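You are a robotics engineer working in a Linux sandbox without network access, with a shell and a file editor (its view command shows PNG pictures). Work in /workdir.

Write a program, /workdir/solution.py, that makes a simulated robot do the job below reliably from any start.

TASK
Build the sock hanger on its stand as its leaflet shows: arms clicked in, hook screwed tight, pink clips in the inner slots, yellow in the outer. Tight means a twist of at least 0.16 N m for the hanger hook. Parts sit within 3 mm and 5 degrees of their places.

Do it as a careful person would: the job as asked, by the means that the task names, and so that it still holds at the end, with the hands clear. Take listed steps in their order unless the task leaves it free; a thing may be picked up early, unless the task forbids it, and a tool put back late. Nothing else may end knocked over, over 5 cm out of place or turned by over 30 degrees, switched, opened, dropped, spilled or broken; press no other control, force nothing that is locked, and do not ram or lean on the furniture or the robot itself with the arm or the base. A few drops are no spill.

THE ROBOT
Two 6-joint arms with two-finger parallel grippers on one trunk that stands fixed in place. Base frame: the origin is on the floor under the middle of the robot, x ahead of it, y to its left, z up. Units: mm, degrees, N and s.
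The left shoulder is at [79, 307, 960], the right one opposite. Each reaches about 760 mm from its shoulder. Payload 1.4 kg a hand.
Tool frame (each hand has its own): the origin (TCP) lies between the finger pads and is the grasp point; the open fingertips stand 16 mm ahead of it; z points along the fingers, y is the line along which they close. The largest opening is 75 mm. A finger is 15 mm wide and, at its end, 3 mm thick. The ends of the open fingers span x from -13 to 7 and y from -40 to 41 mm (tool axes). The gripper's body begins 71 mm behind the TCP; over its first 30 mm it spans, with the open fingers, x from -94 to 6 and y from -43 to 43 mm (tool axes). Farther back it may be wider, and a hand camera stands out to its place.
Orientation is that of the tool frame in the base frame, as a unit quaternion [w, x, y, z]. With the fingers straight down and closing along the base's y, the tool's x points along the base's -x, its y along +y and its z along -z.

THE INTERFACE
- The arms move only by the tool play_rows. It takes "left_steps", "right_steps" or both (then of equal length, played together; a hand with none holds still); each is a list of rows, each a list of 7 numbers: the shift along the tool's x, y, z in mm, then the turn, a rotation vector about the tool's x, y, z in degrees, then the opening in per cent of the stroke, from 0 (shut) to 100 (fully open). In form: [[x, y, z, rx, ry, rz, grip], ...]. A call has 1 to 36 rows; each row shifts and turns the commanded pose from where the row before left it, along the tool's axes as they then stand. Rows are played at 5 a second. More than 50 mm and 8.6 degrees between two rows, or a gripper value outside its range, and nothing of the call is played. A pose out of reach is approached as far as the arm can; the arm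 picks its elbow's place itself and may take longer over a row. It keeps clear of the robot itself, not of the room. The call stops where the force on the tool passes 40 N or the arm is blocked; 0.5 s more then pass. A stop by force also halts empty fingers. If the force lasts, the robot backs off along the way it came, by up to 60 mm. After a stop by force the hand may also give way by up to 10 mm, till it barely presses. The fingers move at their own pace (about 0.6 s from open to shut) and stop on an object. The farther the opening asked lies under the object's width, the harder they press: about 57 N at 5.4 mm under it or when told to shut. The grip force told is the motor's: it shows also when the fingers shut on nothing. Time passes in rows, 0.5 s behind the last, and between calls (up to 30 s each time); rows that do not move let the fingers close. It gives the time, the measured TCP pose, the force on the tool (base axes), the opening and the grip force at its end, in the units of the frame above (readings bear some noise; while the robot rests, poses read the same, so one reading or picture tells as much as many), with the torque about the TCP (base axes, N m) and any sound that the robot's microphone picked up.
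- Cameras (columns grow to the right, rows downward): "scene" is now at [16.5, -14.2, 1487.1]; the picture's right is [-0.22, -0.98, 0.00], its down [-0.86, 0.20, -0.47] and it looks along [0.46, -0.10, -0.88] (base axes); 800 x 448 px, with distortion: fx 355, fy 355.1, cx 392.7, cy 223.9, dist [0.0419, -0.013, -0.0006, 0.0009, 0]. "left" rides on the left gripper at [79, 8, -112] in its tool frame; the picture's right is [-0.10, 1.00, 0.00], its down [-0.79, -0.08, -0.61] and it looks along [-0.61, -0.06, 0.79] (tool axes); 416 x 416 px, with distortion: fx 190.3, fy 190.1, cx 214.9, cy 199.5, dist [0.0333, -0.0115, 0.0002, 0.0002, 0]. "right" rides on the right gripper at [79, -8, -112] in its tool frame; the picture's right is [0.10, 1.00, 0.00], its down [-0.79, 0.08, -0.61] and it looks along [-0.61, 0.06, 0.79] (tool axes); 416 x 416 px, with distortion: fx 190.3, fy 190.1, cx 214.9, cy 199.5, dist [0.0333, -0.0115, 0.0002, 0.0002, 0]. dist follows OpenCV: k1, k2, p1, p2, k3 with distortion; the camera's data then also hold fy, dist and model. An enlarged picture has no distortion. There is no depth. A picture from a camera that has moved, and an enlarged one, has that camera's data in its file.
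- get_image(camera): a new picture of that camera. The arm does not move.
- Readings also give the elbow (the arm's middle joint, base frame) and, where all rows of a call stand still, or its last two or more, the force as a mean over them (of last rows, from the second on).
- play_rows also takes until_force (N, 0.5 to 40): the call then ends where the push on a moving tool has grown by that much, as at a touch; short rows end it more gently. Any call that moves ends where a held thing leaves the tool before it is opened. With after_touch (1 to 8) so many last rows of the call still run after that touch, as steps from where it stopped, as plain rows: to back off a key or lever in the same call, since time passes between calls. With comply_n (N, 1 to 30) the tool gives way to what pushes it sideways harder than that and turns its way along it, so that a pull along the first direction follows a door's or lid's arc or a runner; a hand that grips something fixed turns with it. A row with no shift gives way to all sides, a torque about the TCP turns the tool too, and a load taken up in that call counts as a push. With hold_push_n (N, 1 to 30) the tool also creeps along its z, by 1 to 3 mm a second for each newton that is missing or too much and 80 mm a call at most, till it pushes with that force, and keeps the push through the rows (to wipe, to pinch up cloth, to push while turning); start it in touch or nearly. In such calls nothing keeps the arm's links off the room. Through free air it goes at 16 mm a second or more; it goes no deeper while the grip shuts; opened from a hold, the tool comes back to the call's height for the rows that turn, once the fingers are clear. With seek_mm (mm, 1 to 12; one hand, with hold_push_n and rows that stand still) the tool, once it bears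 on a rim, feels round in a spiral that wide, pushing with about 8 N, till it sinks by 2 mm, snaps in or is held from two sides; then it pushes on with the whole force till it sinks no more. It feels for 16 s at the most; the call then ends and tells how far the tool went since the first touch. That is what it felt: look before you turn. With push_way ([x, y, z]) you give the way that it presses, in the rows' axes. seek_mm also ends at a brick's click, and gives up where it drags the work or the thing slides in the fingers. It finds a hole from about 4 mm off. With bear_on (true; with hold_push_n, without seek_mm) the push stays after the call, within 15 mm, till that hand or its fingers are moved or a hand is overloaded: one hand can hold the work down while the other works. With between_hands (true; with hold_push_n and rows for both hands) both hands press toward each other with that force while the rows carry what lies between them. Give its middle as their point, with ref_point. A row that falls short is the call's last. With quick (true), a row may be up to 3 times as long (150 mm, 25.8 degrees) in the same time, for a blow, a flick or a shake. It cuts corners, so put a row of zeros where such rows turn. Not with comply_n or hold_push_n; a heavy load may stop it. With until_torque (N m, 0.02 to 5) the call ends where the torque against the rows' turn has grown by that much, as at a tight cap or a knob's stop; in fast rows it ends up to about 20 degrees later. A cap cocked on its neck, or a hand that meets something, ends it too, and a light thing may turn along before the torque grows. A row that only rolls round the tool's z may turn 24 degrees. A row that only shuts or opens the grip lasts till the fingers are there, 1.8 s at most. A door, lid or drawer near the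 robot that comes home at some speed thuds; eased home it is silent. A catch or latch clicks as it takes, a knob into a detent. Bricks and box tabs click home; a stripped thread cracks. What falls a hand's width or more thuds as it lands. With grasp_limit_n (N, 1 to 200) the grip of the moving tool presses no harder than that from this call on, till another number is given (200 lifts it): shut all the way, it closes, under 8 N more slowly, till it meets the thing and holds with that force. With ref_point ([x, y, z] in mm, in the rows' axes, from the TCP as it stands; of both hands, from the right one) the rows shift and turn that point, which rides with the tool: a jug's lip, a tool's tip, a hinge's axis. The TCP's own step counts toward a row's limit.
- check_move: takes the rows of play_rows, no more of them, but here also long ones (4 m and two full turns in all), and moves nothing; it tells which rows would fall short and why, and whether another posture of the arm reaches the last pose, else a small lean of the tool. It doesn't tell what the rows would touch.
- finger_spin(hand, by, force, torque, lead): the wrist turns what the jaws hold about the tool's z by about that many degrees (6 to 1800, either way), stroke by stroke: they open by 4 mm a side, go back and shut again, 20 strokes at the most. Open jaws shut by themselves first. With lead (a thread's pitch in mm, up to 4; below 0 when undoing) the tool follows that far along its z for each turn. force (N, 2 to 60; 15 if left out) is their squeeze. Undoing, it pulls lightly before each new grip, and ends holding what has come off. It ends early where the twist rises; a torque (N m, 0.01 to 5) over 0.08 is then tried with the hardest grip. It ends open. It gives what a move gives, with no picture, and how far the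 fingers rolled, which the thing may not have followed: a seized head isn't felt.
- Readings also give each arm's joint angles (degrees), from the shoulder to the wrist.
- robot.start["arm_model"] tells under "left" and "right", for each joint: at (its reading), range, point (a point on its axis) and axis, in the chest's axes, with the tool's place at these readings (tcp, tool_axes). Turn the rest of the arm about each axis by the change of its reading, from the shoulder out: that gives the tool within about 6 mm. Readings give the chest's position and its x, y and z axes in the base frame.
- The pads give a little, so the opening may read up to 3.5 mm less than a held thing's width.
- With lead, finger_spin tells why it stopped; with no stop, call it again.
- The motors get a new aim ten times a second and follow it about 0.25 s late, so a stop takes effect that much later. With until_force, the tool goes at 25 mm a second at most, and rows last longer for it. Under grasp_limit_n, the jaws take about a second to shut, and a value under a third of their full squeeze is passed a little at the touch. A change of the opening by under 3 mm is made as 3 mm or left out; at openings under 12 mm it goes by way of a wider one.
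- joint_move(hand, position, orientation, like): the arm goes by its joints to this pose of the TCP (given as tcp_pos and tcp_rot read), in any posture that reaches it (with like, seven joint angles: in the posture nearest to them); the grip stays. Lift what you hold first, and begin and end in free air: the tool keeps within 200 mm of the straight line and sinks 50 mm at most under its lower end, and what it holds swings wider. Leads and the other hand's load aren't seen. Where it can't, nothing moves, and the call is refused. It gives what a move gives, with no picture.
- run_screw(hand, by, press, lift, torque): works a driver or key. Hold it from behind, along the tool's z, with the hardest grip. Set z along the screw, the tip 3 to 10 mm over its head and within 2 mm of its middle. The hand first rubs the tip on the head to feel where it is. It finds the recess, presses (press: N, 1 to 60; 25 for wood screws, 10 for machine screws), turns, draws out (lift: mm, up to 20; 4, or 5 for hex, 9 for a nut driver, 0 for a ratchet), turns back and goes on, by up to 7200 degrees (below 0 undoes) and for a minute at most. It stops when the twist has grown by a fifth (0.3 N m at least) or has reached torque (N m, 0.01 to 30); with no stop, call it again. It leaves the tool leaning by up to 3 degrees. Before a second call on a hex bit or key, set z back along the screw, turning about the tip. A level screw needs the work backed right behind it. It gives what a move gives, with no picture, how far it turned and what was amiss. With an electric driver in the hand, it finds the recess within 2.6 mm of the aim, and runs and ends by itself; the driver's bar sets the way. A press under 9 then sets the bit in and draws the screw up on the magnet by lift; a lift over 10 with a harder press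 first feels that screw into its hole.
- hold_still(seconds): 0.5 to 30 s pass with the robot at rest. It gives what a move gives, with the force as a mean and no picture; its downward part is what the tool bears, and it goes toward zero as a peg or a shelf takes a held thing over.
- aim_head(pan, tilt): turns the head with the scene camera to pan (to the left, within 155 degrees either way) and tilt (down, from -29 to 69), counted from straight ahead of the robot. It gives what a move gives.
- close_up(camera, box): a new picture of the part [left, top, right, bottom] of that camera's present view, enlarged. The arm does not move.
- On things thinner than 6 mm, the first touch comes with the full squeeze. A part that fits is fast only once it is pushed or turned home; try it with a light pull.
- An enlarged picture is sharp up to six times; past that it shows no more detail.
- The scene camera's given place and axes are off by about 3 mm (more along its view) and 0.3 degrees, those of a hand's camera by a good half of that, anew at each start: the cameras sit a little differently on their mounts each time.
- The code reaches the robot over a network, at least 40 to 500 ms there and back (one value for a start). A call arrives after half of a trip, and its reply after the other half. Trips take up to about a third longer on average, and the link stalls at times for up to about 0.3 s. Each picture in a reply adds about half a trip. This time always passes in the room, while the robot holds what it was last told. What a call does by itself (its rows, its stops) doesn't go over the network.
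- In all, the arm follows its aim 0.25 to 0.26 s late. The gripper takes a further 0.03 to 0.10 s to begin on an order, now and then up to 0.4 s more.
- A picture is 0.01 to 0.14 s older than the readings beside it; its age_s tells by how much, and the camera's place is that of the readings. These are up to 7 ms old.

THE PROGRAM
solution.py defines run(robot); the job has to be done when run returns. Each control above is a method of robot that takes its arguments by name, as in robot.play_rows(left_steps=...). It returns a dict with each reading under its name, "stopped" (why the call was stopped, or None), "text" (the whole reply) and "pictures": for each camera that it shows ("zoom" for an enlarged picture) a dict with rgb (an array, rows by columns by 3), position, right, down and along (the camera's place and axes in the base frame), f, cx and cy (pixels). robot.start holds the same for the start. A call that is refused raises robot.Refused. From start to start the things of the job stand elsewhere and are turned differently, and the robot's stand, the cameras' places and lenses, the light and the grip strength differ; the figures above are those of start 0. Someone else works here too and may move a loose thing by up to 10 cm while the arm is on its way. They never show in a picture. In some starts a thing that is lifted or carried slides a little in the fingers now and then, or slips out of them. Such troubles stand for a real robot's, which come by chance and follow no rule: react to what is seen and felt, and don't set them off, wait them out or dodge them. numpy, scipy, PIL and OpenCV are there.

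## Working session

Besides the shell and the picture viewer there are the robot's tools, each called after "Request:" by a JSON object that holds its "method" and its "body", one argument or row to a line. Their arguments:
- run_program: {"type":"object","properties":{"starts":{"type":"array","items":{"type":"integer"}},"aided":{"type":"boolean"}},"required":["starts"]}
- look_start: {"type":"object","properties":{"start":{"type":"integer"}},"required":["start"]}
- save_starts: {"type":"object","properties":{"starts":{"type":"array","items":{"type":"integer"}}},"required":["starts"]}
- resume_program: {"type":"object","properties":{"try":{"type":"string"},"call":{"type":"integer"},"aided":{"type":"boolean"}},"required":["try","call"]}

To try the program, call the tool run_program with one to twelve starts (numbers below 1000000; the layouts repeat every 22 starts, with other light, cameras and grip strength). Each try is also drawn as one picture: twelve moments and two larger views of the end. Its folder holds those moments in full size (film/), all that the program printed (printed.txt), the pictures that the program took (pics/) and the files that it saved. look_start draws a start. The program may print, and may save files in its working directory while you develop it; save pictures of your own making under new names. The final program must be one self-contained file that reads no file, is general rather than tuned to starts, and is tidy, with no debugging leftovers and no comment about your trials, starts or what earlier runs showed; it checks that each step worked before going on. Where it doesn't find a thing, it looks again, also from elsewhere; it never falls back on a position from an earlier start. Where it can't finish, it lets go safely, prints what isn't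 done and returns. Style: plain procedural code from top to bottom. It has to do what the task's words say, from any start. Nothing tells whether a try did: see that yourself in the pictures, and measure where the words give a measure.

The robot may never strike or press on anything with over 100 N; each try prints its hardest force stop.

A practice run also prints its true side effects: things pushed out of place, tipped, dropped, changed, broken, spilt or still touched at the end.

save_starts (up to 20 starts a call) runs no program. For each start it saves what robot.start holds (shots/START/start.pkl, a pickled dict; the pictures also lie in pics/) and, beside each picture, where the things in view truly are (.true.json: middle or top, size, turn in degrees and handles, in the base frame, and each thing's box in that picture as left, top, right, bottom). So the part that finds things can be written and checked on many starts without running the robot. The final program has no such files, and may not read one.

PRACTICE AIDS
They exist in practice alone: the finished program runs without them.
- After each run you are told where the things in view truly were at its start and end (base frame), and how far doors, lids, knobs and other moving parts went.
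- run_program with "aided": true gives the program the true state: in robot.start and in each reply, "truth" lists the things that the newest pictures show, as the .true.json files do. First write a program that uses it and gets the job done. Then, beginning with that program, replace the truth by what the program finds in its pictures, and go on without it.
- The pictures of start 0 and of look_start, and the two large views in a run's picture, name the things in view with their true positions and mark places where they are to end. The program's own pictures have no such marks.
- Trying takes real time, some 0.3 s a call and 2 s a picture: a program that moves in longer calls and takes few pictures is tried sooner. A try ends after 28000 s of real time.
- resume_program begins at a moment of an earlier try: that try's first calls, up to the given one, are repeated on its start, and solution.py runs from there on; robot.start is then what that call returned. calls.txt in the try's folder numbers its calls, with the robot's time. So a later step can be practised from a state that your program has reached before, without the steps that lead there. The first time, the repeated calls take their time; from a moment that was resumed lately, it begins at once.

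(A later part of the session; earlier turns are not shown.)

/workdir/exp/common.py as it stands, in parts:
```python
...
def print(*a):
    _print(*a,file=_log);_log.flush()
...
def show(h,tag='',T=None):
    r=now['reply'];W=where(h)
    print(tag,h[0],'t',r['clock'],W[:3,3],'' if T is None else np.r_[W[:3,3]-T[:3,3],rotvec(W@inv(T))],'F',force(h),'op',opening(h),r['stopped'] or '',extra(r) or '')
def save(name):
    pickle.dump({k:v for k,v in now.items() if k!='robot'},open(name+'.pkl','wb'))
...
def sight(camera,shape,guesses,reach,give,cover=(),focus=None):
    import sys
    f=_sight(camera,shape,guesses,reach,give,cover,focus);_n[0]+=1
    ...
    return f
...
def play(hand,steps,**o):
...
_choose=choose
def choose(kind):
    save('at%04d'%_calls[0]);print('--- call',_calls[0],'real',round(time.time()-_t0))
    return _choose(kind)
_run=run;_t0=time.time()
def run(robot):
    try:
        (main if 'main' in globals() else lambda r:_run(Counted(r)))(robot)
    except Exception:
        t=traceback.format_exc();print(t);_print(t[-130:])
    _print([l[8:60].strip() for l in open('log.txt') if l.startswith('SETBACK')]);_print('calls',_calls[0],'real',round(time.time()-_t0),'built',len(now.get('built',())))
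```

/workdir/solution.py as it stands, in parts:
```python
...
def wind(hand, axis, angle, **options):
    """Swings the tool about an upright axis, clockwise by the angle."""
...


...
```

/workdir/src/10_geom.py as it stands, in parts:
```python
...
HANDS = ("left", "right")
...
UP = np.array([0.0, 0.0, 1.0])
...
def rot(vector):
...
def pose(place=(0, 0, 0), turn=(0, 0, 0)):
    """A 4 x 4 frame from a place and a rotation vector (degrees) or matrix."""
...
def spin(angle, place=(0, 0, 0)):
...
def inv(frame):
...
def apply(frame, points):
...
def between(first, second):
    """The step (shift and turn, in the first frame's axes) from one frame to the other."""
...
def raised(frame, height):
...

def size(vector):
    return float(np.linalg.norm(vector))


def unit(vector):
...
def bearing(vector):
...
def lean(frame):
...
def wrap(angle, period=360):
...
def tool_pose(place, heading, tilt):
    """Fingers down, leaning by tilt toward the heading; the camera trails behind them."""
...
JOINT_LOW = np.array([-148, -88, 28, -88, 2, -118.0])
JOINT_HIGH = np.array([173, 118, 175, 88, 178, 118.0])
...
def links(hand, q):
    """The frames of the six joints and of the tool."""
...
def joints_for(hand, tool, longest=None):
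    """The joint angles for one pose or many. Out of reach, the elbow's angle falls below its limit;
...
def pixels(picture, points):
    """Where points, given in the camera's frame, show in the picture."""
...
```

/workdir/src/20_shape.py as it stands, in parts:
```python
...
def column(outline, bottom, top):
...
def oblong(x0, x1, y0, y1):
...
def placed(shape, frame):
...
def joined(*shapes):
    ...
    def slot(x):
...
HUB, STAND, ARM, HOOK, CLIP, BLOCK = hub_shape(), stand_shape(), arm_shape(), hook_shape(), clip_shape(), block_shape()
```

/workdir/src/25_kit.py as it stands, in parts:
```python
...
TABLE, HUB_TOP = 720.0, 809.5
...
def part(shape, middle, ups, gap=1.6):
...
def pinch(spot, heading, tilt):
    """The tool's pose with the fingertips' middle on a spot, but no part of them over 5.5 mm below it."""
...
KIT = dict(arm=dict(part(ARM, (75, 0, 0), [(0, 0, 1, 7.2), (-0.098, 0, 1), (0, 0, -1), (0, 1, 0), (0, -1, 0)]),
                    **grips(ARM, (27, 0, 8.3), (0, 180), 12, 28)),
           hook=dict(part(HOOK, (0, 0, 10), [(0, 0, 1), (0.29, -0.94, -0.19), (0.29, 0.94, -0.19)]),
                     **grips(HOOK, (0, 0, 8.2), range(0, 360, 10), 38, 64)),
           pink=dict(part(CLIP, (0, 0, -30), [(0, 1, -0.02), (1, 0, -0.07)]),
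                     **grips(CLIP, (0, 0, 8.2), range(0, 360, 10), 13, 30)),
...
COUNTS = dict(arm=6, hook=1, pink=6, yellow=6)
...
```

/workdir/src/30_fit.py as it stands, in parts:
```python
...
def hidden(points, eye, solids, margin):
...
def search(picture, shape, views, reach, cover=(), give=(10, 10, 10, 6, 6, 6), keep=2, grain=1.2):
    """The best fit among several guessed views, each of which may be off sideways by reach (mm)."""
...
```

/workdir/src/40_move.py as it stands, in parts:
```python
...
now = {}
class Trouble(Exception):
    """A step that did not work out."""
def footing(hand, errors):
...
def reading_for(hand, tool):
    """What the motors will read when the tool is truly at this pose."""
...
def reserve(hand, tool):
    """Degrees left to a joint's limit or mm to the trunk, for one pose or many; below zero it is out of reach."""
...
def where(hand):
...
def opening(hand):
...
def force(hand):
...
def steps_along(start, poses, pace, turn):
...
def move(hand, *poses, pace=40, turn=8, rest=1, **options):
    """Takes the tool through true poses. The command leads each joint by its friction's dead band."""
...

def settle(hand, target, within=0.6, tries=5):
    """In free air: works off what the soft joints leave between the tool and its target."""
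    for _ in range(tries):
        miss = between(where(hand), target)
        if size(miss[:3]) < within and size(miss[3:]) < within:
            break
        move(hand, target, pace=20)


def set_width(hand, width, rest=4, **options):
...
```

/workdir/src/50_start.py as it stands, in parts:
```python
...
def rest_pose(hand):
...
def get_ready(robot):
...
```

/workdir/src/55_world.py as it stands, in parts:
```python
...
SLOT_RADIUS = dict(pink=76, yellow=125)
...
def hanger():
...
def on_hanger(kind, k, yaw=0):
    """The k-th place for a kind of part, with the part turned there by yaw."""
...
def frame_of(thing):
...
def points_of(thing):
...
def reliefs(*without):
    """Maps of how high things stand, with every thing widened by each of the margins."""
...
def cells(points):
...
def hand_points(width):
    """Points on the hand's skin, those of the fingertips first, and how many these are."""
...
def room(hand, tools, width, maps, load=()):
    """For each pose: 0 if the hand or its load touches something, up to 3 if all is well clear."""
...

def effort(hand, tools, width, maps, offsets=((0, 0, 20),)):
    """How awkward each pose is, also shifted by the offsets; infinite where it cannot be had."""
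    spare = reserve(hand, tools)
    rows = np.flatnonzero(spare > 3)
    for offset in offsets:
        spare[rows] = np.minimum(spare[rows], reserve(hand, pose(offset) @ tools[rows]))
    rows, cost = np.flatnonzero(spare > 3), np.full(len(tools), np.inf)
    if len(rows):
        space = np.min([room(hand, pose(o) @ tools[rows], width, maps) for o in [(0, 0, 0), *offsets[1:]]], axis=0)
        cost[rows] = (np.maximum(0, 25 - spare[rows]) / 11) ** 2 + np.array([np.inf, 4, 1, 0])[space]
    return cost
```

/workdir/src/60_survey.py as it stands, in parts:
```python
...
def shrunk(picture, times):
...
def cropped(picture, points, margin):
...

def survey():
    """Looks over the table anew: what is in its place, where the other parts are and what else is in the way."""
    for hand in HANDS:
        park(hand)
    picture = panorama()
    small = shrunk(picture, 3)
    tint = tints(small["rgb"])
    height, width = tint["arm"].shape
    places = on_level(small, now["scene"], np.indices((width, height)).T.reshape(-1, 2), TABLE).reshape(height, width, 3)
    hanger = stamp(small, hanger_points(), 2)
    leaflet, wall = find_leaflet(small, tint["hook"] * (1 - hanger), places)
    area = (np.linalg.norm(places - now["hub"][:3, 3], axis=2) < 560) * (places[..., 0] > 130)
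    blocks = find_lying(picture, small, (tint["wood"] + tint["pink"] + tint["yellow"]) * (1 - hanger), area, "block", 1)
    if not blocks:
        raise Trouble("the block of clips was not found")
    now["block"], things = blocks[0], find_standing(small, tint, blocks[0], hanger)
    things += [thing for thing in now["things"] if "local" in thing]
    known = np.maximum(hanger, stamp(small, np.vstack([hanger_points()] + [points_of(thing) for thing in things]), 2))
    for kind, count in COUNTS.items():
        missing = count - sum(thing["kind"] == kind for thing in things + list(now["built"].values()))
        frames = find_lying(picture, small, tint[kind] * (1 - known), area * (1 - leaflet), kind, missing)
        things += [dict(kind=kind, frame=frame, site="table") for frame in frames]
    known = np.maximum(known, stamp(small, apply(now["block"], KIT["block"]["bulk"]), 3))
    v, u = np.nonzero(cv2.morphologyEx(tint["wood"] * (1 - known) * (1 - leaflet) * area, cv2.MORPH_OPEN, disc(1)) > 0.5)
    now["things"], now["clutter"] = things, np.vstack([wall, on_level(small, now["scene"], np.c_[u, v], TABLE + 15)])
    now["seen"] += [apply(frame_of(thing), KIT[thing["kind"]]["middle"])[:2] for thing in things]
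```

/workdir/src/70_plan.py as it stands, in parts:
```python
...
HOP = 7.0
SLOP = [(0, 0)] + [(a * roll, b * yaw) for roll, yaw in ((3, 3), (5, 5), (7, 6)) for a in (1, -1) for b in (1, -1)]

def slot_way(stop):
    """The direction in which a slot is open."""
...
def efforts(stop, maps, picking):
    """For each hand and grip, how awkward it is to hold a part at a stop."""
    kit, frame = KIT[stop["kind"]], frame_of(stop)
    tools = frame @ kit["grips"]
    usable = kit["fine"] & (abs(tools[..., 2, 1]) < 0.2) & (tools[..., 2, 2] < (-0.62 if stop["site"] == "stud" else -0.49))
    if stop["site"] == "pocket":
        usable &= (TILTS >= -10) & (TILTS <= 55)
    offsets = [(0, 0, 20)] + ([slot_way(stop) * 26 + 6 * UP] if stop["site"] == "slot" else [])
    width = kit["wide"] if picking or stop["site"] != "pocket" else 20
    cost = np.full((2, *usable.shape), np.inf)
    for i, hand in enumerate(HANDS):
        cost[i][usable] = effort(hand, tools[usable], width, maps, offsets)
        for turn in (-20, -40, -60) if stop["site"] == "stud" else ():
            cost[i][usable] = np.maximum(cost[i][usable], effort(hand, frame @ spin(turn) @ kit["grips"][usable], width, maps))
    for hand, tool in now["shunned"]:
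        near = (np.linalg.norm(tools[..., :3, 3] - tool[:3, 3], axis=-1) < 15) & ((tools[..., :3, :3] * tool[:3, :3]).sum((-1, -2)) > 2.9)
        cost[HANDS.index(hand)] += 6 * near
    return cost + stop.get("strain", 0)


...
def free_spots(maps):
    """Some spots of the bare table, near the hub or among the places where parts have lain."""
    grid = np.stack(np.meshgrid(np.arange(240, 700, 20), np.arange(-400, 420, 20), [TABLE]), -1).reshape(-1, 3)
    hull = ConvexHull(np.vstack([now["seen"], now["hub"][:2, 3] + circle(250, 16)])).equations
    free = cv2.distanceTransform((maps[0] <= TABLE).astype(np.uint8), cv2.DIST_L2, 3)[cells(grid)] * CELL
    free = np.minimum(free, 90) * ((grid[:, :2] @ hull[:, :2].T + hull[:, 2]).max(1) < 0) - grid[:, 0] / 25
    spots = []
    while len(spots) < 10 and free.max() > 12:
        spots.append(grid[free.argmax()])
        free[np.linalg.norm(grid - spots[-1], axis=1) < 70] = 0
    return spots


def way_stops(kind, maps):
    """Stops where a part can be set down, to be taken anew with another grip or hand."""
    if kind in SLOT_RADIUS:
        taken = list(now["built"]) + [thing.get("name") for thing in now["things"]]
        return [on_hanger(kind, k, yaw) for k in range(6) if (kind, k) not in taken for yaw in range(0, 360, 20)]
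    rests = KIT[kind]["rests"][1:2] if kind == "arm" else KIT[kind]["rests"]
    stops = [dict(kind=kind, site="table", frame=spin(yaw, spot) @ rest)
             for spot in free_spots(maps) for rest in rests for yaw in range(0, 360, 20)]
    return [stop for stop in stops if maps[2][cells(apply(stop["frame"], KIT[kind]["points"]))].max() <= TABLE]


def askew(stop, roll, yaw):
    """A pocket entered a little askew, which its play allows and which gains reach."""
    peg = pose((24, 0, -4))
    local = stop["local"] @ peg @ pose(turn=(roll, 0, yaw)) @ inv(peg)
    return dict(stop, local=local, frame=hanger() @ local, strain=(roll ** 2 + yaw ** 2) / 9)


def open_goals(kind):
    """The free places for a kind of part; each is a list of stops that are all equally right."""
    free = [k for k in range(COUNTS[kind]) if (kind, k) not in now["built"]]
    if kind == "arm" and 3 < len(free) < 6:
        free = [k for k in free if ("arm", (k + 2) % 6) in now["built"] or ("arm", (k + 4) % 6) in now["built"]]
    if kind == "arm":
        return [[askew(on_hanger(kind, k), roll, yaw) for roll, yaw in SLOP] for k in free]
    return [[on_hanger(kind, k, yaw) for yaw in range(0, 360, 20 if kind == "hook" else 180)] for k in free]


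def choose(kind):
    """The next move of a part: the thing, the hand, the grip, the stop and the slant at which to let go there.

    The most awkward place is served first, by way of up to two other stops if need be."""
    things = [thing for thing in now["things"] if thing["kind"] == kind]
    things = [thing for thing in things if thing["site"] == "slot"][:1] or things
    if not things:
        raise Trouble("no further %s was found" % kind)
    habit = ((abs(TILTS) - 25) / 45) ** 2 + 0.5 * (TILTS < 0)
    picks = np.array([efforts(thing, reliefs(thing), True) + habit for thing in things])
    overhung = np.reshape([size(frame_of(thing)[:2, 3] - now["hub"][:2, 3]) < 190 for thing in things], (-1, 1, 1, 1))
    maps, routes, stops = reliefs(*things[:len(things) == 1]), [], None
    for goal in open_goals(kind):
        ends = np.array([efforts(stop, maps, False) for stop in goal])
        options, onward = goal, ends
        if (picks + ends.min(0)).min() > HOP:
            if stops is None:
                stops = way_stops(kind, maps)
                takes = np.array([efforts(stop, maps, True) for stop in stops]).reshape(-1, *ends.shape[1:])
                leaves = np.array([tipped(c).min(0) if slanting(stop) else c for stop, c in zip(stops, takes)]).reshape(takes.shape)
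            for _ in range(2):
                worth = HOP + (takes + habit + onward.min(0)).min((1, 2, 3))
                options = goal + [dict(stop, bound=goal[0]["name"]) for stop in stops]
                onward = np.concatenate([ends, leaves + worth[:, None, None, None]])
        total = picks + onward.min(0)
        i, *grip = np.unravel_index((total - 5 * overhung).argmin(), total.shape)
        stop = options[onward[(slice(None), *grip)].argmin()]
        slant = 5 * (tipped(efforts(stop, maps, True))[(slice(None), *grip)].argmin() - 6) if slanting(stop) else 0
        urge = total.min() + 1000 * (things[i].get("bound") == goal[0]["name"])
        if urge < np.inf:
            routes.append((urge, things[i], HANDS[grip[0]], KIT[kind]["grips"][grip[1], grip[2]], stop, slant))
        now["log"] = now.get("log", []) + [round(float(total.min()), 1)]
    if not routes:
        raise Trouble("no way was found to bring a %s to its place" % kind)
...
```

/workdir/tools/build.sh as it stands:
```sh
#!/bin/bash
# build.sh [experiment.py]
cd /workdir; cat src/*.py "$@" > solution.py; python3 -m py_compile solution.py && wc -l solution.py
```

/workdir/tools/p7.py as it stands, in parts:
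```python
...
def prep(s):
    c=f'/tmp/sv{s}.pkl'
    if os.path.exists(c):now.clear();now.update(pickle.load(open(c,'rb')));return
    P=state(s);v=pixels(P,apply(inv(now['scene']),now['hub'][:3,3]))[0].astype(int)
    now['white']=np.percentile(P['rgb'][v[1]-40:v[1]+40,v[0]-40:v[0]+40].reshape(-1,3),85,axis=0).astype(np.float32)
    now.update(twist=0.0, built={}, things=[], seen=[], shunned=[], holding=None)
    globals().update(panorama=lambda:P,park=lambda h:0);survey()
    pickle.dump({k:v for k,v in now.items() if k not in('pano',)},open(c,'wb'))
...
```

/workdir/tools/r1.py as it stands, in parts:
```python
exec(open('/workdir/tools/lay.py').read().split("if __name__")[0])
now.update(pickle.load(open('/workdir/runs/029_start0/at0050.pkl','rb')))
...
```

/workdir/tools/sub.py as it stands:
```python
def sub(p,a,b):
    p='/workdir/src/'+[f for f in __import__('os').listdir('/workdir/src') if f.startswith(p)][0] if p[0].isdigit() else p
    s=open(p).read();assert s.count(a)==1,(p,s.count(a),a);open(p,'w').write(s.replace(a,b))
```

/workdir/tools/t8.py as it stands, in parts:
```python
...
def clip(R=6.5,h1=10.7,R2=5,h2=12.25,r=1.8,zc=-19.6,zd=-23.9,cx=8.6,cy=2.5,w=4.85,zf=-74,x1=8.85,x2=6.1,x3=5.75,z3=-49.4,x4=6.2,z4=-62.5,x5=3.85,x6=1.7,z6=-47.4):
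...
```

View /tmp/a.png

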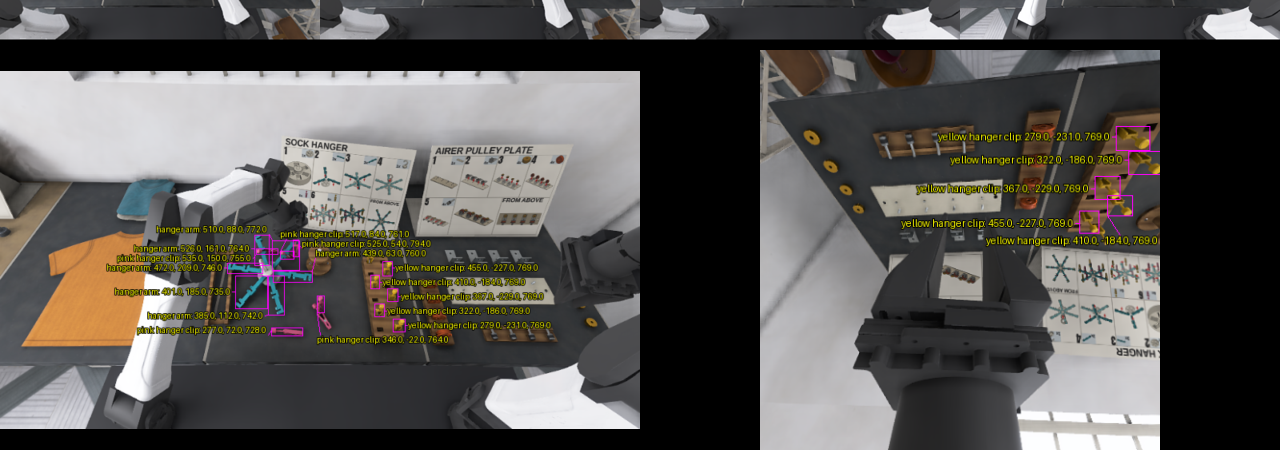

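```bash
cd /workdir; cat > /tmp/e.py <<'E'
import sys;sys.path.insert(0,'/workdir/tools')
from sub import sub
sub('40','''def settle(hand''','''def wind(hand, angle, **options):
    """Swings the tool clockwise about the hub's axis, in steps that do not strain against what it holds."""
    start, axis, count = where(hand), now["hub"][:3, 3], int(abs(angle) / 6) + 1
    aims = [reading_for(hand, swung(start, axis, angle * i / count)) for i in range(count + 1)]
    now["slack"][hand] = np.zeros(6)
    return play(hand, steps_along(aims[0], aims[1:], 40, 8) + [np.zeros(6)], **options)


def settle(hand''')
sub('10','''def size(vector)''','''def swung(frame, axis, angle):
    """A frame turned clockwise about the upright through a point."""
    return spin(-angle, axis) @ pose(-axis) @ frame


def size(vector)''')
s=open('/workdir/src/55_world.py').read()
s=s[:s.index('def effort')]+'''def effort(hand, tools, width, maps, lift=20, side=None):
    """How awkward each pose is, with the way there from above and from the side; infinite where it cannot be had."""
    ways = [tools] if side is None else [tools, pose(side) @ tools]
    spare = np.min([reserve(hand, way) for way in ways + [raised(ways[-1], lift)]], axis=0)
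    rows, cost = np.flatnonzero(spare > 3), np.full(len(tools), np.inf)
    if len(rows):
        space = np.min([room(hand, way[rows], width, maps) for way in ways], axis=0)
        cost[rows] = (np.maximum(0, 25 - spare[rows]) / 11) ** 2 + np.array([np.inf, 4, 1, 0])[space]
    return cost


def easiest(tools, width, maps, extra=0):
    """The hand and the index of the least awkward of some poses."""
    cost = np.array([effort(hand, tools, width, maps) + extra for hand in HANDS])
    if cost.min() == np.inf:
        raise Trouble("no hand has room there")
    return HANDS[cost.min(1).argmin()], cost.min(0).argmin()


def from_hub(frame):
    return size(frame[:2, 3] - now["hub"][:2, 3])


def built_shape():
    """The hub with the roots of its arms, in the hub's frame."""
    root = ARM[0][ARM[0][:, 0] < 62], ARM[1]
    return joined(HUB, *[placed(root, spin(60 * k)) for kind, k in now["built"] if kind == "arm"])


def around(frame, *without):
    """The solids of what may hide a frame: hub, hook, block and the parts near it."""
    near = [thing for thing in now["things"] + list(now["built"].values()) if not any(thing is it for it in without)
            and (thing["site"] == "stud" or np.linalg.norm(points_of(thing)[::9] - frame[:3, 3], axis=1).min() < 45)]
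    shapes = [placed(KIT[thing["kind"]]["shape"], frame_of(thing)) for thing in near]
    return joined(placed(BLOCK, now["block"]), placed(HUB, hanger()), *shapes)[1]
'''
open('/workdir/src/55_world.py','w').write(s)
sub('70','SLOP = [(0, 0)] + [(a * roll, b * yaw) for roll, yaw in ((3, 3), (5, 5), (7, 6)) for a in (1, -1) for b in (1, -1)]','ROLLS = (0, 3, -3, 5, -5, 7, -7, 9, -9)')
sub('70','''    offsets = [(0, 0, 20)] + ([slot_way(stop) * 26 + 6 * UP] if stop["site"] == "slot" else [])
''','''    lift = dict(slot=75, hole=90).get(stop["site"], 20)
    side = slot_way(stop) * 26 + 6 * UP if stop["site"] == "slot" else None
''')
sub('70','width, maps, offsets)','width, maps, lift, side)')
sub('70','''grid[:, 0] / 25
''','''grid[:, 0] / 25
    free[np.linalg.norm((grid - now["hub"][:3, 3])[:, :2], axis=1) < 175] = 0
''')
sub('70','''def way_stops(kind, maps):
    """Stops where a part can be set down, to be taken anew with another grip or hand."""
    if kind in SLOT_RADIUS:
        taken = list(now["built"]) + [thing.get("name") for thing in now["things"]]
        return [on_hanger(kind, k, yaw) for k in range(6) if (kind, k) not in taken for yaw in range(0, 360, 20)]
    rests = KIT[kind]["rests"][1:2] if kind == "arm" else KIT[kind]["rests"]
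    stops = [dict(kind=kind, site="table", frame=spin(yaw, spot) @ rest)
             for spot in free_spots(maps) for rest in rests for yaw in range(0, 360, 20)]
    return [stop for stop in stops if maps[2][cells(apply(stop["frame"], KIT[kind]["points"]))].max() <= TABLE]
''','''def way_stops(kind, things, maps):
    """Stops where one of the things can be set down, to be taken anew with another grip or hand."""
    stops = []
    if kind in SLOT_RADIUS:
        taken = list(now["built"]) + [thing.get("name") for thing in now["things"]]
        stops += [on_hanger(kind, k, yaw) for k in range(6) if (kind, k) not in taken for yaw in range(0, 360, 20)]
    if any(thing["site"] == "table" for thing in things):
        rests = KIT[kind]["rests"][1:2] if kind == "arm" else KIT[kind]["rests"]
        frames = [spin(yaw, spot) @ rest for spot in free_spots(maps) for rest in rests for yaw in range(0, 360, 20)]
        stops += [dict(kind=kind, site="table", frame=frame) for frame in frames
                  if maps[2][cells(apply(frame, KIT[kind]["points"]))].max() <= TABLE]
    return stops
''')
sub('70','''def askew(stop, roll, yaw):
    """A pocket entered a little askew, which its play allows and which gains reach."""
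    peg = pose((24, 0, -4))
    local = stop["local"] @ peg @ pose(turn=(roll, 0, yaw)) @ inv(peg)
    return dict(stop, local=local, frame=hanger() @ local, strain=(roll ** 2 + yaw ** 2) / 9)''','''def askew(stop, roll):
    """A pocket entered with the arm rolled a little, which its play allows and which gains reach."""
    local = stop["local"] @ pose((0, 0, -9), (roll, 0, 0)) @ pose((0, 0, 9))
    return dict(stop, local=local, frame=hanger() @ local, strain=abs(roll) * 0.7)''')
sub('70','[[askew(on_hanger(kind, k), roll, yaw) for roll, yaw in SLOP] for k in free]','[[askew(on_hanger(kind, k), roll) for roll in ROLLS] for k in free]')
sub('70','def choose(kind):','def choose(kind, aside=False):')
sub('70','by way of up to two other stops if need be."""','by way of up to two other stops if need be or if it is to go aside."""')
sub('70','[size(frame_of(thing)[:2, 3] - now["hub"][:2, 3]) < 190 for thing in things]','[from_hub(frame_of(thing)) < 190 for thing in things]')
sub('70','if (picks + ends.min(0)).min() > HOP:','if aside or (picks + ends.min(0)).min() > HOP:')
sub('70','way_stops(kind, maps)\n','way_stops(kind, things, maps)\n')
sub('70','''        total = picks + onward.min(0)
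''','''            onward[:len(goal)] += 1000 * aside
        total = picks + onward.min(0)
''')
# survey
sub('60','''def survey():''','''def check_hanger(picture):
    """Notes the hanger's twist, and forgets the parts that are no longer seen on it."""
    def fit(shape, frames, cover, give):
        return search(cropped(picture, apply(frames[0], shape[0][:, :3]), 60), shape, [inv(now["scene"]) @ f for f in frames], 2,
                      [part @ now["scene"] for part in cover], give)

    whole = joined(HUB, *[placed(ARM, thing["local"]) for thing in now["built"].values() if thing["kind"] == "arm"])
    hub = fit(whole, [now["hub"] @ spin(turn) for turn in np.arange(-9, 8, 1.5)], (), (1, 1, 0.1, 0.5, 0.5, 2))
    if hub["share"] < 0.45:
        raise Trouble("the hanger is not seen on its stand")
    now["twist"] = between(now["hub"], now["scene"] @ hub["view"])[5]
    for thing in [thing for thing in now["things"] if "local" in thing] + list(now["built"].values()):
        frames = [frame_of(thing) @ spin(turn) for turn in (range(0, 360, 15) if thing["kind"] == "hook" else (0,))]
        seen = fit(KIT[thing["kind"]]["shape"], frames, around(frames[0], thing), (1.5, 1.5, 1, 1, 1, 3))
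        print("   check", thing["name"], round(seen["share"], 2), seen["count"], between(frames[0], now["scene"] @ seen["view"]))
        if seen["share"] < 0.4:
            now["built"].pop(thing["name"], None)
            now["things"] = [other for other in now["things"] if other is not thing]
        elif thing["kind"] == "hook":
            thing["local"] = thing["local"] @ spin(bearing((inv(frames[0]) @ now["scene"] @ seen["view"])[:3, 0]))


def survey():''')
sub('60','''    small = shrunk(picture, 3)
''','''    if now["built"]:
        check_hanger(picture)
    small = shrunk(picture, 3)
''')
sub('50','twist=0.0, built','twist=0.0, tight=0, moves=0, built')
E
python3 /tmp/e.py
cat > src/75_carry.py <<'E'


# ---------------------------------------------------------------- taking and carrying
# now["holding"] tells the hand, the kind of part and, as "held", its frame in the tool's frame.

def load_of(hand):
    holding = now["holding"]
    return apply(holding["held"], KIT[holding["kind"]]["points"]) if holding and holding["hand"] == hand else ()


def travel(hand, target):
    """Up, across at the lowest height that is well clear, and down to the target."""
    start, maps, errors = where(hand), reliefs(), now["errors"][hand]
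    base, width, load = footing(hand, errors), max(opening(hand), now["width"][hand]), load_of(hand)

    def hoisted(tool, height):
        q = joints_for(hand, inv(base) @ raised(tool, max(0, height - tool[2, 3])), 509)
        return q.clip(JOINT_LOW + 2 + errors[:6], JOINT_HIGH - 2 + errors[:6])

    def crowding(path):
        return np.array([1000, 20, 4, 0])[room(hand, path, width, maps, load)].sum()

    up, down, paths, climb = [start], [target], [], 0
    for height in np.arange(min(start[2, 3], target[2, 3]), 1070, 20):
        ends = np.array([hoisted(start, height), hoisted(target, height)])
        across = np.array([base @ links(hand, q)[-1] for q in np.linspace(*ends, int(np.ptp(ends, axis=0).max() / 2.5) + 2)])
        up, down = up + [across[0]] * int(height > start[2, 3]), [across[-1]] * int(height > target[2, 3]) + down
        climb += crowding(across[[0, -1]]) + 1
        cost = crowding(raised(across, -12)) / 2
        paths.append((climb + cost, up[::-2][::-1], across[::-2][::-1], down[::-2][::-1]))
        if cost == 0:
            break
    for leg in min(paths, key=lambda path: path[0])[1:]:
        if size(between(where(hand), leg[-1])) > 2 and not move(hand, *leg):
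            raise Trouble("the %s hand met something on its way" % hand)


def parked(hand):
    return size(where(hand)[:3, 3] - rest_pose(hand)[:3, 3]) < 40


def park(hand):
    if not parked(hand):
        travel(hand, rest_pose(hand))


def approach(hand, target, width):
    """Takes the other hand out of the way and this one, opened so wide, to the target."""
    park(HANDS[hand == "left"])
    now["width"][hand] = width
    travel(hand, target)


def focus_of(kind):
    return column(oblong(15, 90, -12, 9), -10, 9) if kind == "arm" else None


def colour_of(fit):
    """Whether a fitted clip is pink or yellow."""
    rgb = fit["picture"]["rgb"]
    points = apply(fit["view"], KIT["pink"]["points"])
    u, v = np.round(pixels(fit["picture"], points[~hidden(points, np.zeros(3), fit["cover"], 1.0)])).astype(int).T
    shades = (rgb[v.clip(0, len(rgb) - 1), u.clip(0, len(rgb) - 1)] + 1.0) / now["white"]
    red, green, blue = np.median(shades[np.argsort(shades.min(1) / shades[:, 0])[:len(shades) // 2 + 1]], axis=0)
    return "yellow" if green - blue > 0.15 * red else "pink"


def find(hand, thing, frame, reach):
    """Where the hand's camera sees a thing that should be within reach (mm) of a frame."""
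    kind, upright = thing["kind"], thing["site"] in ("hole", "slot")
    pivot = apply(frame, KIT[kind]["spot"])
    turns = (0,) if reach < 5 or upright else (0, -4, 4) if kind == "arm" else (0, -10, 10)
    fit = sight(hand, KIT[kind]["shape"], [swung(frame, pivot, turn) for turn in turns], reach,
                (4, 4, 1, 1, 1, 0.2) if upright else (4, 4, 3, 2, 2, 4), around(frame, thing), focus_of(kind))
    if fit["share"] < 0.55 or kind in SLOT_RADIUS and colour_of(fit) != kind:
        raise Trouble("the %s part is not where it was seen" % kind)
    return fit["frame"]


def grips_part(hand, kind):
    return -4 < opening(hand) - KIT[kind]["thick"] < 1.5


def in_hand(wide=False):
    """Sees anew how the held part sits in the fingers; if it has slid, it is sought more widely."""
    hand, kind, held = (now["holding"][key] for key in ("hand", "kind", "held"))
    if not grips_part(hand, kind):
        raise Trouble("the %s part has slipped" % kind)
    pad, turns = pose((0, 0, 12)), (0, -7, 7, -15, 15, -25, 25) if wide else (0,)
    guesses = [where(hand) @ pad @ pose(turn=(0, turn, 0)) @ inv(pad) @ held for turn in turns]
    give = np.array([1, 1, 1, 1, 1, 0.1 if kind in SLOT_RADIUS else 1.5]) * (3 if wide else 1.5)
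    fit = sight(hand, KIT[kind]["shape"], guesses, 8 if wide else 3, give, (), focus_of(kind))
    if fit["share"] < (0.45 if wide else 0.6):
        if wide:
            raise Trouble("the %s part is not seen in the fingers" % kind)
        return in_hand(True)
    now["holding"]["held"] = inv(where(hand)) @ fit["frame"]
    return fit["frame"]


def over_table(tool, width, level):
    """The pose, lifted if need be so that the fingertips stay clear of the table's level."""
    return raised(tool, max(0, level + 1.5 - apply(tool, hand_points(width)[0])[:, 2].min()))


def pick(thing, hand, grip):
    """Takes a thing, guided by the hand's camera, and lifts it clear."""
    kind, frame = thing["kind"], frame_of(thing)
    approach(hand, raised(frame @ grip, 35), KIT[kind]["wide"])
    frame = find(hand, thing, frame, 12)
    for height in (12, 0):
        level = apply(frame, KIT[kind]["bulk"])[:, 2].min() if thing["site"] == "table" else TABLE
        tool = over_table(frame @ grip, KIT[kind]["wide"], level)
        if not move(hand, raised(tool, height), pace=10):
            raise Trouble("the fingers met something beside the %s part" % kind)
        frame = find(hand, thing, frame, 3) if height else frame
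    settle(hand, tool, 0.8, 3)
    set_width(hand, 0)
    if thing["site"] == "slot":
        way_out = [raised(tool, 5), pose(slot_way(thing) * 29) @ raised(tool, 5)]
    else:
        way_out = [raised(tool, 20), raised(tool, 40)]
    if not (grips_part(hand, kind) and all(move(hand, step, pace=8, rest=0) for step in way_out)):
        raise Trouble("the fingers did not get the %s part" % kind)
    now["things"] = [it for it in now["things"] if it is not thing]
    now["holding"] = dict(hand=hand, kind=kind, held=inv(tool) @ frame)
    in_hand(True)


def unload(hand):
    """Eases off until the tool no longer presses down."""
    for _ in range(6):
        if force(hand)[2] < 4:
            break
        play(hand, [np.r_[where(hand)[2, :3] * force(hand)[2] / 4, 0, 0, 0]] * 3)


def release(hand, width, height=35):
    """Opens the fingers and lifts the hand straight off."""
    set_width(hand, width)
    now["holding"] = None
    move(hand, raised(where(hand), height), pace=12)


def lay_down(hand):
    """Lays what the hand holds, as flat as it can, on a free spot of the table."""
    maps, load = reliefs(), load_of(hand)
    bulk = np.vstack([load, hand_points(30)[0]])
    tools = [tool_pose(spot, heading, tilt) for spot in free_spots(maps)[:5] for heading in range(-90, 91, 30) for tilt in range(-30, 61, 5)]
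    tools = np.array([raised(tool, TABLE + 2 - apply(tool, bulk)[:, 2].min()) for tool in tools])
    cost = [apply(tool, load.mean(0))[2] + 100 * (maps[3][cells(apply(tool, load))].max() > TABLE) for tool in tools]
    tool = tools[(cost + effort(hand, tools, 64, maps)).argmin()]
    travel(hand, raised(tool, 30))
    move(hand, tool, pace=6)
    unload(hand)
    release(hand, KIT[now["holding"]["kind"]]["wide"])


def free_hands():
    """Sets down what is held and takes both hands out of the way."""
    for hand in HANDS:
        if not parked(hand):
            unload(hand)
            if now["holding"] and now["holding"]["hand"] == hand and opening(hand) > 2.5:
                lay_down(hand)
            else:
                release(hand, now["width"][hand] or opening(hand) + 20, 25)
            park(hand)
E
cat > src/80_build.py <<'E'


# ---------------------------------------------------------------- putting parts in their places

def aim(frame):
    """The tool's pose that brings the held part to a frame."""
    tool = frame @ inv(now["holding"]["held"])
    if reserve(now["holding"]["hand"], tool) < -4:
        raise Trouble("the part sits so in the fingers that its place is out of reach")
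    return tool


def downward(hand):
    return [float(v) for v in -where(hand)[2, :3]]


def see_hub(hand, cover=(), turns=(0,)):
    """Where the hand's camera sees the hub; its twist on the stand is noted."""
    for turns, reach, enough in ((turns, 5, 0.66), ((0, -4, 4, -8, 8, -13), 10, 0.55)):
        fit = sight(hand, built_shape(), [hanger() @ spin(turn) for turn in turns], reach, (3, 3, 2, 0.7, 0.7, 4), cover, HUB[0][::9, :3])
        if fit["share"] > enough:
            now["twist"] = between(now["hub"], fit["frame"])[5]
            return fit["frame"]
    raise Trouble("the hand's camera does not make out the hub")


def onto_table(hand, stop, slant):
    """Sets the held part down on the table."""
    kind = stop["kind"]

    def tool():
        pivot = stop["frame"] @ inv(now["holding"]["held"]) @ pose((0, 0, 12))
        frame = pivot @ pose(turn=(0, -slant, 0)) @ inv(pivot) @ stop["frame"]
        return over_table(aim(raised(frame, TABLE - apply(frame, KIT[kind]["bulk"])[:, 2].min())), KIT[kind]["wide"], TABLE)

    travel(hand, raised(tool(), 30))
    in_hand()
    move(hand, raised(tool(), 8), pace=10)
    move(hand, raised(tool(), -0.5), pace=3)
    unload(hand)
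    release(hand, KIT[kind]["wide"])
    now["things"].append(stop)
    stop["frame"] = find(hand, stop, stop["frame"], 15)


def press(hand, *pushes):
    """Presses down with one force after the other, and tells whether a click was heard."""
    for push in pushes:
        play(hand, [np.zeros(6)] * 8, hold_push_n=push, push_way=downward(hand))
        if "snap" in now["reply"]["text"] or "click" in now["reply"]["text"]:
            return True
    return False


def press_with_fingertips(arm):
    """Presses on the root of an arm that stands loose in its pocket."""
    ways = [(heading, tilt) for heading in range(0, 360, 15) for tilt in range(10, 55, 10)]
    pokes = np.array([arm["local"] @ tool_pose((25, 0, 9), heading, tilt) @ pose((-5.5, 0, -16)) for heading, tilt in ways])
    hand, i = easiest(raised(hanger() @ pokes, 2), 0, reliefs(), [np.sin(np.radians(heading)) ** 2 + (tilt / 40) ** 2 for heading, tilt in ways])
    approach(hand, raised(hanger() @ pokes[i], 20), 0)
    tool = see_hub(hand) @ pokes[i]
    settle(hand, raised(tool, 9))
    heard = press(hand, 10, 26, 30)
    unload(hand)
    move(hand, raised(tool, 30), pace=12)
    return heard


def into_pocket(hand, stop):
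    """Lines an arm's peg up with its pocket, lowers it in and presses it home."""
    travel(hand, raised(aim(stop["frame"]), 22))
    for _ in range(5):
        for height in (14.5, 12):
            hub = see_hub(hand, placed(ARM, in_hand())[1])
            tool = aim(hub @ stop["local"])
            settle(hand, raised(tool, height), 0.5)
        move(hand, raised(tool, 7), raised(tool, 0), pace=2.5)
        show(hand, "down", tool)
        heard = press(hand, 10)
        if where(hand)[2, 3] - tool[2, 3] < 3:
            break
        unload(hand)
        move(hand, raised(tool, 18), pace=6)
    else:
        raise Trouble("an arm does not enter its pocket")
    heard = heard or press(hand, 26, 30)
    unload(hand)
    release(hand, 20)
    arm = now["built"][stop["name"]] = on_hanger(*stop["name"])
    if not (heard or press_with_fingertips(arm) or press_with_fingertips(arm)):
        raise Trouble("an arm does not click in")


def see_slot(hand, stop, cover):
    """Where the hand's camera sees the hanger, judged by the arm that holds a slot."""
    k, radius = stop["name"][1], SLOT_RADIUS[stop["kind"]]
    frame = hanger() @ spin(60 * k)
    cover = cover + around(frame @ pose((100, 0, 9)), now["built"]["arm", k], stop)
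    for turns in ((0,), (0, -3, 3, -6, 6)):
        fit = sight(hand, ARM, [frame @ spin(turn) for turn in turns], 6, (3, 3, 2, 1, 1, 1.5), cover, column(oblong(45, 136, -12, 9), 0, 9))
        if fit["share"] > 0.6:
            now["twist"] += np.degrees(apply(inv(frame) @ fit["frame"], (radius, 0, 9))[1] / radius) * 0.8
            return fit["frame"] @ spin(-60 * k)
    raise Trouble("the hand's camera does not make out an arm's slot")


def into_slot(hand, stop):
    """Slides a clip's stem into its slot from the side, lets its head down on the arm and checks its seat."""
    def tool(hub, out, up):
        return pose(slot_way(stop) * out + UP * up) @ aim(hub @ stop["local"])

    travel(hand, tool(hanger(), 29, 7))
    try:
        for out in (21, 15):
            hub = see_slot(hand, stop, placed(CLIP, in_hand())[1])
            settle(hand, tool(hub, out, 6), 0.6)
        if not all(move(hand, tool(hub, out, up), pace=3) for out, up in ((7, 6), (-2, 5), (-1.5, 0.5))):
            raise Trouble("a clip met something on its way into the slot")
    except Trouble:
        move(hand, hanger() @ spin(60 * stop["name"][1]) @ pose((0, -29, 3)) @ inv(hanger() @ spin(60 * stop["name"][1])) @ where(hand), pace=5)
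        raise
    release(hand, 26, 25)
    now["things"].append(stop)
    hub = see_slot(hand, stop, placed(CLIP, hub @ stop["local"])[1])
    fit = sight(hand, CLIP, [hub @ stop["local"]], 5, (3, 3, 0.3, 1.5, 1.5, 2), around(hub @ stop["local"], stop))
    miss = between(hub @ stop["local"], fit["frame"])
    print("seat", miss, (hub @ stop["local"])[:3, :3] @ miss[:3] @ slot_way(stop), round(fit["share"], 2), now["twist"])
    if fit["share"] < 0.5:
        raise Trouble("a clip is not seen in its slot")
    if size(miss[:2]) > 2.5 or size(miss[3:]) > 6:
        stop["local"] = inv(hub) @ fit["frame"]
    elif "bound" not in stop:
        now["built"][stop["name"]] = now["things"].pop()


def heading_of(tool):
    return bearing(tool[:3, 1]) - 90


def onto_stud(hand, stop):
    """Sets the hook on the stud and starts its thread under a light push."""
    travel(hand, raised(aim(stop["frame"]), 22))
    for height in (10, 6):
        hub = see_hub(hand, placed(HOOK, in_hand())[1])
        tool = aim(hub @ stop["local"])
        settle(hand, raised(tool, height), 0.5)
    move(hand, raised(tool, -1), pace=2)
    swings = np.array([swung(tool, hub[:3, 3], angle) for angle in range(10, 130, 10)])
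    wind(hand, 10 * np.append(np.isinf(effort(hand, swings, 64, reliefs())), True).argmax(), hold_push_n=4, push_way=downward(hand))
    unload(hand)
    yaw = bearing((inv(hanger()) @ where(hand) @ now["holding"]["held"])[:3, 0])
    now["built"][stop["name"]], now["tight"] = on_hanger("hook", 0, yaw), 0
    release(hand, 66, 20)


def collar_grip(height, heading, tilt):
    return tool_pose(now["hub"][:3, 3] + UP * (height + 10), heading, tilt) @ pose((0, 0, -12))


def screwing_grip():
    """The hand, the tilt and the range of headings that give the longest strokes at the stud."""
    headings, maps, best = np.arange(-150, 151, 5), reliefs(now["built"]["hook", 0]), (0,)
    for hand, tilt in itertools.product(HANDS, range(30, 55, 5)):
        free = effort(hand, np.array([collar_grip(10, heading, tilt) for heading in headings]), 66, maps, 8) < 2.5
        for run in np.split(np.arange(len(free)), np.flatnonzero(np.diff(free)) + 1):
            if free[run[0]]:
                best = max(best, (min(5 * len(run), 150) - tilt / 2, hand, tilt, headings[run[0]], headings[run[-1]]))
    if best[0] < 60:
        raise Trouble("no hand has room to turn the hook")
    return best[1:]


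def see_hook(hand, turned):
    """How the hook stands on the stud after it was turned so far: its bearing and its height over the hub."""
    hook = now["built"]["hook", 0]
    yaw, height = bearing(frame_of(hook)[:3, 0]) - turned, hook["local"][2, 3] - turned * 1.25 / 360
    hub = see_hub(hand, placed(HOOK, spin(yaw, now["hub"][:3, 3] + UP * height))[1], (0, -4, 4))
    guess = hub @ spin(yaw - bearing(hub[:3, 0]), UP * height)
    fit = sight(hand, HOOK, [guess @ spin(turn) for turn in (0, -12, 12)], 2, (0.3, 0.3, 2, 0.3, 0.3, 8))
    if fit["share"] < 0.5:
        raise Trouble("the hook is not seen on the stud")
    yaw, height = bearing(fit["frame"][:3, 0]), height + np.clip(between(guess, fit["frame"])[2], -1.5, 1.5) * 0.6
    hook["local"] = spin(yaw - bearing(hanger()[:3, 0]), UP * height)
    return yaw, height


def screw_tight():
    """Turns the hook stroke by stroke. The hub gives on its stand like a spring, so its twist shows the torque."""
    hand, tilt, last, first = screwing_grip()
    print("screwing", hand, tilt, last, first)
    approach(hand, raised(collar_grip(now["built"]["hook", 0]["local"][2, 3], first, tilt), 25), 66)
    (yaw, height), heading, twists = see_hook(hand, 0), first, []
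    for stroke in range(60):
        start = min(range(first, last, -5), key=lambda a: max(45, abs(wrap(yaw - a, 180))))
        if not move(hand, *[collar_grip(height, a, tilt) for a in np.linspace(heading, start, int(abs(start - heading) / 6) + 2)]):
            raise Trouble("the hand met something at the hook")
        set_width(hand, 0)
        if not grips_part(hand, "hook"):
            raise Trouble("the fingers do not get the hook's collar")
        heading = heading_of(where(hand))
        for _ in range(40):
            if heading < last + 4 or now["tight"] > 1:
                break
            step = 150 if height > 11.4 else 30 if height > 10.6 else 12 if now["twist"] > -7.5 else 6
            wind(hand, min(heading - last, step), until_torque=0.3)
            turned = wrap(heading - heading_of(where(hand)))
            heading, (yaw, height) = heading - turned, see_hook(hand, turned)
            twists.append(now["twist"])
            now["tight"] += now["twist"] < max(-11, min(-9.5, np.median(twists) - 3.8)) and height < 10.8
            print("stroke", stroke, round(heading), round(yaw), round(height, 2), round(now["twist"], 1), now["reply"][hand + "_ft_torque"][2], now["reply"]["stopped"])
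        if now["tight"] > 1:
            wind(hand, now["twist"] - 1)
            release(hand, 66, 25)
            now["twist"] = 0
            return see_hook(hand, 0)
        set_width(hand, 66, 3)
    raise Trouble("the hook does not get tight")


def straighten():
    """Nudges the hanger, by one of its arms, back to the middle of its play on the stand."""
    straddles = np.array([spin(60 * k) @ pinch((100, 0, 8.3), 180, tilt) for k in range(6) for tilt in range(15, 45, 5)])
    hand, i = easiest(hanger() @ straddles, 32, reliefs())
    approach(hand, raised(hanger() @ straddles[i], 25), 32)
    for _ in range(4):
        hub = see_hub(hand, placed(HOOK, frame_of(now["built"]["hook", 0]))[1], (0, -2, 2))
        print("straighten", now["twist"])
        move(hand, hub @ straddles[i], pace=8)
        if abs(now["twist"]) < 0.8:
            break
        move(hand, hub @ spin(-now["twist"] - 5.7 * np.sign(now["twist"])) @ straddles[i], pace=4)
        now["twist"] = 0
    release(hand, 32, 30)


# ---------------------------------------------------------------- making room for the hanger

SWEEP = np.array([rot((0, 0, 60 * k + turn)) @ (radius, 0, 0) for k in range(6) for turn in range(-17, 10, 2) for radius in (100, 120, 137)])


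def clearance(block):
    """How far the block keeps from where arms and hanging clips will be."""
    return (abs(apply(inv(block) @ now["hub"], SWEEP)[:, :2]) - (40, 130)).max(1).min()


def pushed(block, spot, way):
    """Where the block slides when a fingertip pushes a spot of its side by a short way (base axes)."""
    way = (way @ block[:3, :3])[:2]
    shift = (72 ** 2 * way + spot * (spot @ way)) / (72 ** 2 + spot @ spot)
    return block @ spin(np.degrees(spot[0] * shift[1] - spot[1] * shift[0]) / 72 ** 2, (*shift, 0))


def plan_push(home):
    """The push that clears the hanger and leaves the block nearest to its home: hand, first pose and way."""
    block, maps, pushes = now["block"], reliefs(), []
    rim = np.array([(x, y, 0) for x in (-48, 48) for y in range(-138, 139, 6)] + [(x, y, 0) for x in range(-48, 49, 6) for y in (-138, 138)])
    sides = [((40 * s, y), (-s, 0, 0)) for s in (1, -1) for y in range(-110, 111, 10)]
    for spot, way in sides + [((x, 130 * s), (0, -s, 0)) for s in (1, -1) for x in (-20, 0, 20)]:
        way, moved = block[:3, :3] @ way, block
        for distance in range(5, 100, 5):
            moved = pushed(moved, np.array(spot), 5 * way)
            points, off = apply(moved, rim), between(home, moved)
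            fresh = (abs(apply(inv(block), points)[:, :2]) - (46, 136)).max(1) > 0
            if abs(off[5]) > 25 or maps[0][cells(points[fresh])].max(initial=0) > TABLE:
                break
            if clearance(moved) > clearance(block) + 2:
                pushes.append((max(0, 6 - clearance(moved)) * 2 + size(off[:2]) / 2 + abs(off[5]) / 3, spot, way, distance, moved))
    tips = np.array([tool_pose((0, 0, 0), heading, tilt) @ pose((0, 0, -13)) for heading in range(-150, 151, 15) for tilt in range(0, 55, 10)])
    best = (np.inf,)
    for cost, spot, way, distance, moved in sorted(pushes, key=lambda push: push[0])[:200]:
        if cost < best[0]:
            firsts = pose(apply(block, (*spot, 15)) - 17 * way) @ tips
            for hand in HANDS:
                ends = pose(way * distance) @ firsts
                total = cost + 2 * effort(hand, firsts, 0, maps, 60)
                total[(reserve(hand, pose(12 * way) @ ends) < 5) | (room(hand, block @ inv(moved) @ ends, 0, maps) < 2)] = np.inf
                best = min(best, (total.min(), hand, firsts[total.argmin()], way * (distance + 11)), key=lambda push: push[0])
    return best[1:]


def clear_block():
    """Pushes the block of clips aside, as little as will do, if it stands under the hanger."""
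    home = now["block"]
    for _ in range(5):
        print("block", round(clearance(now["block"]), 1), between(home, now["block"])[[0, 1, 5]])
        push = plan_push(home) if clearance(now["block"]) < 1 else ()
        if not push:
            break
        hand, first, way = push
        approach(hand, raised(first, 25), 0)
        if move(hand, first, pace=10):
            move(hand, pose(way) @ first, pace=5)
        move(hand, pose(-10 * unit(way)) @ where(hand), pose(-10 * unit(way) + 100 * UP) @ where(hand), pace=20)
        survey()


# ---------------------------------------------------------------- the job

def bring(kind, aside=False):
    """Takes a part to its place or to a stop on the way there. A grip that fails is shunned from then on."""
    now["moves"] += 1
    if now["moves"] > 70:
        raise Trouble("the parts do not reach their places")
    thing, hand, grip, stop, slant = choose(kind, aside)
    print(now["reply"]["clock"], kind, thing["site"], frame_of(thing)[:3, 3].round(), hand, "->", stop["site"], stop.get("name"), "via" * ("bound" in stop), stop.get("strain") or "", round(heading_of(stop["frame"] @ grip)), round(180 - lean(stop["frame"] @ grip)), now.pop("log"))
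    now["shunned"].append((hand, frame_of(thing) @ grip))
    pick(thing, hand, grip)
    now["shunned"][-1] = (hand, stop["frame"] @ grip)
    if stop["site"] == "table":
        onto_table(hand, stop, slant)
    else:
        dict(pocket=into_pocket, stud=onto_stud, slot=into_slot)[stop["site"]](hand, stop)
    now["shunned"].pop()


def left_to_do():
    missing = {kind: sum((kind, k) not in now["built"] for k in range(count)) for kind, count in COUNTS.items()}
    return ["%d %s part(s) not in place" % (n, kind) for kind, n in missing.items() if n] + ["hook not tight"] * int(now["tight"] < 2)


def build():
    """The leaflet's steps in their order, as far as they are still open."""
    clear_block()
    if not now["built"] and any(thing["kind"] == "hook" and from_hub(thing["frame"]) < 170 for thing in now["things"]):
        bring("hook", aside=True)
    for kind in COUNTS:
        while open_goals(kind):
            bring(kind)
        if kind == "hook" and now["tight"] < 2:
            screw_tight()
    if abs(now["twist"]) > 0.8:
        straighten()


def run(robot):
    get_ready(robot)
    job()


def job():
    setbacks = []
    while len(setbacks) < 15 and setbacks.count(len(now["built"])) < 6:
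        try:
            free_hands()
            survey()
            if not left_to_do():
                break
            build()
        except Trouble as trouble:
            print("SETBACK", trouble)
            setbacks.append(len(now["built"]))
    free_hands()
    print("LEFT", left_to_do())
E
python3 - <<'E'
import sys;sys.path.insert(0,'/workdir/tools')
from sub import sub
sub('/workdir/exp/common.py','def choose(kind):','def choose(*a):')
sub('/workdir/exp/common.py','return _choose(kind)','return _choose(*a)')
sub('/workdir/exp/common.py',"if l.startswith('SETBACK')]","if l.startswith(('SETBACK','LEFT'))]")
sub('/workdir/exp/common.py','_run=run;','''_settle=settle
def settle(hand,target,*a):
    c=_calls[0];_settle(hand,target,*a);m=between(where(hand),target)
    if size(m[:3])>1.2:print('   settle',_calls[0]-c,m,round(reserve(hand,target)))
_survey=survey
def survey():
    _survey();print('survey',[(t['kind'],t['frame'][:3,3].round().tolist(),round(lean(t['frame']))) for t in now['things'] if t['site']=='table'],sum(t['site']=='hole' for t in now['things']),'built',len(now['built']),'twist',round(now['twist'],1))
_panorama=panorama
def panorama():
    p=_panorama();cv2.imwrite('pano%04d.jpg'%_calls[0],p['rgb'][:,:,::-1],[1,95]);save('sv%04d'%_calls[0]);return p
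_run=run;''')
E
tools/build.sh exp/common.py
```

```text
1819 solution.py
```

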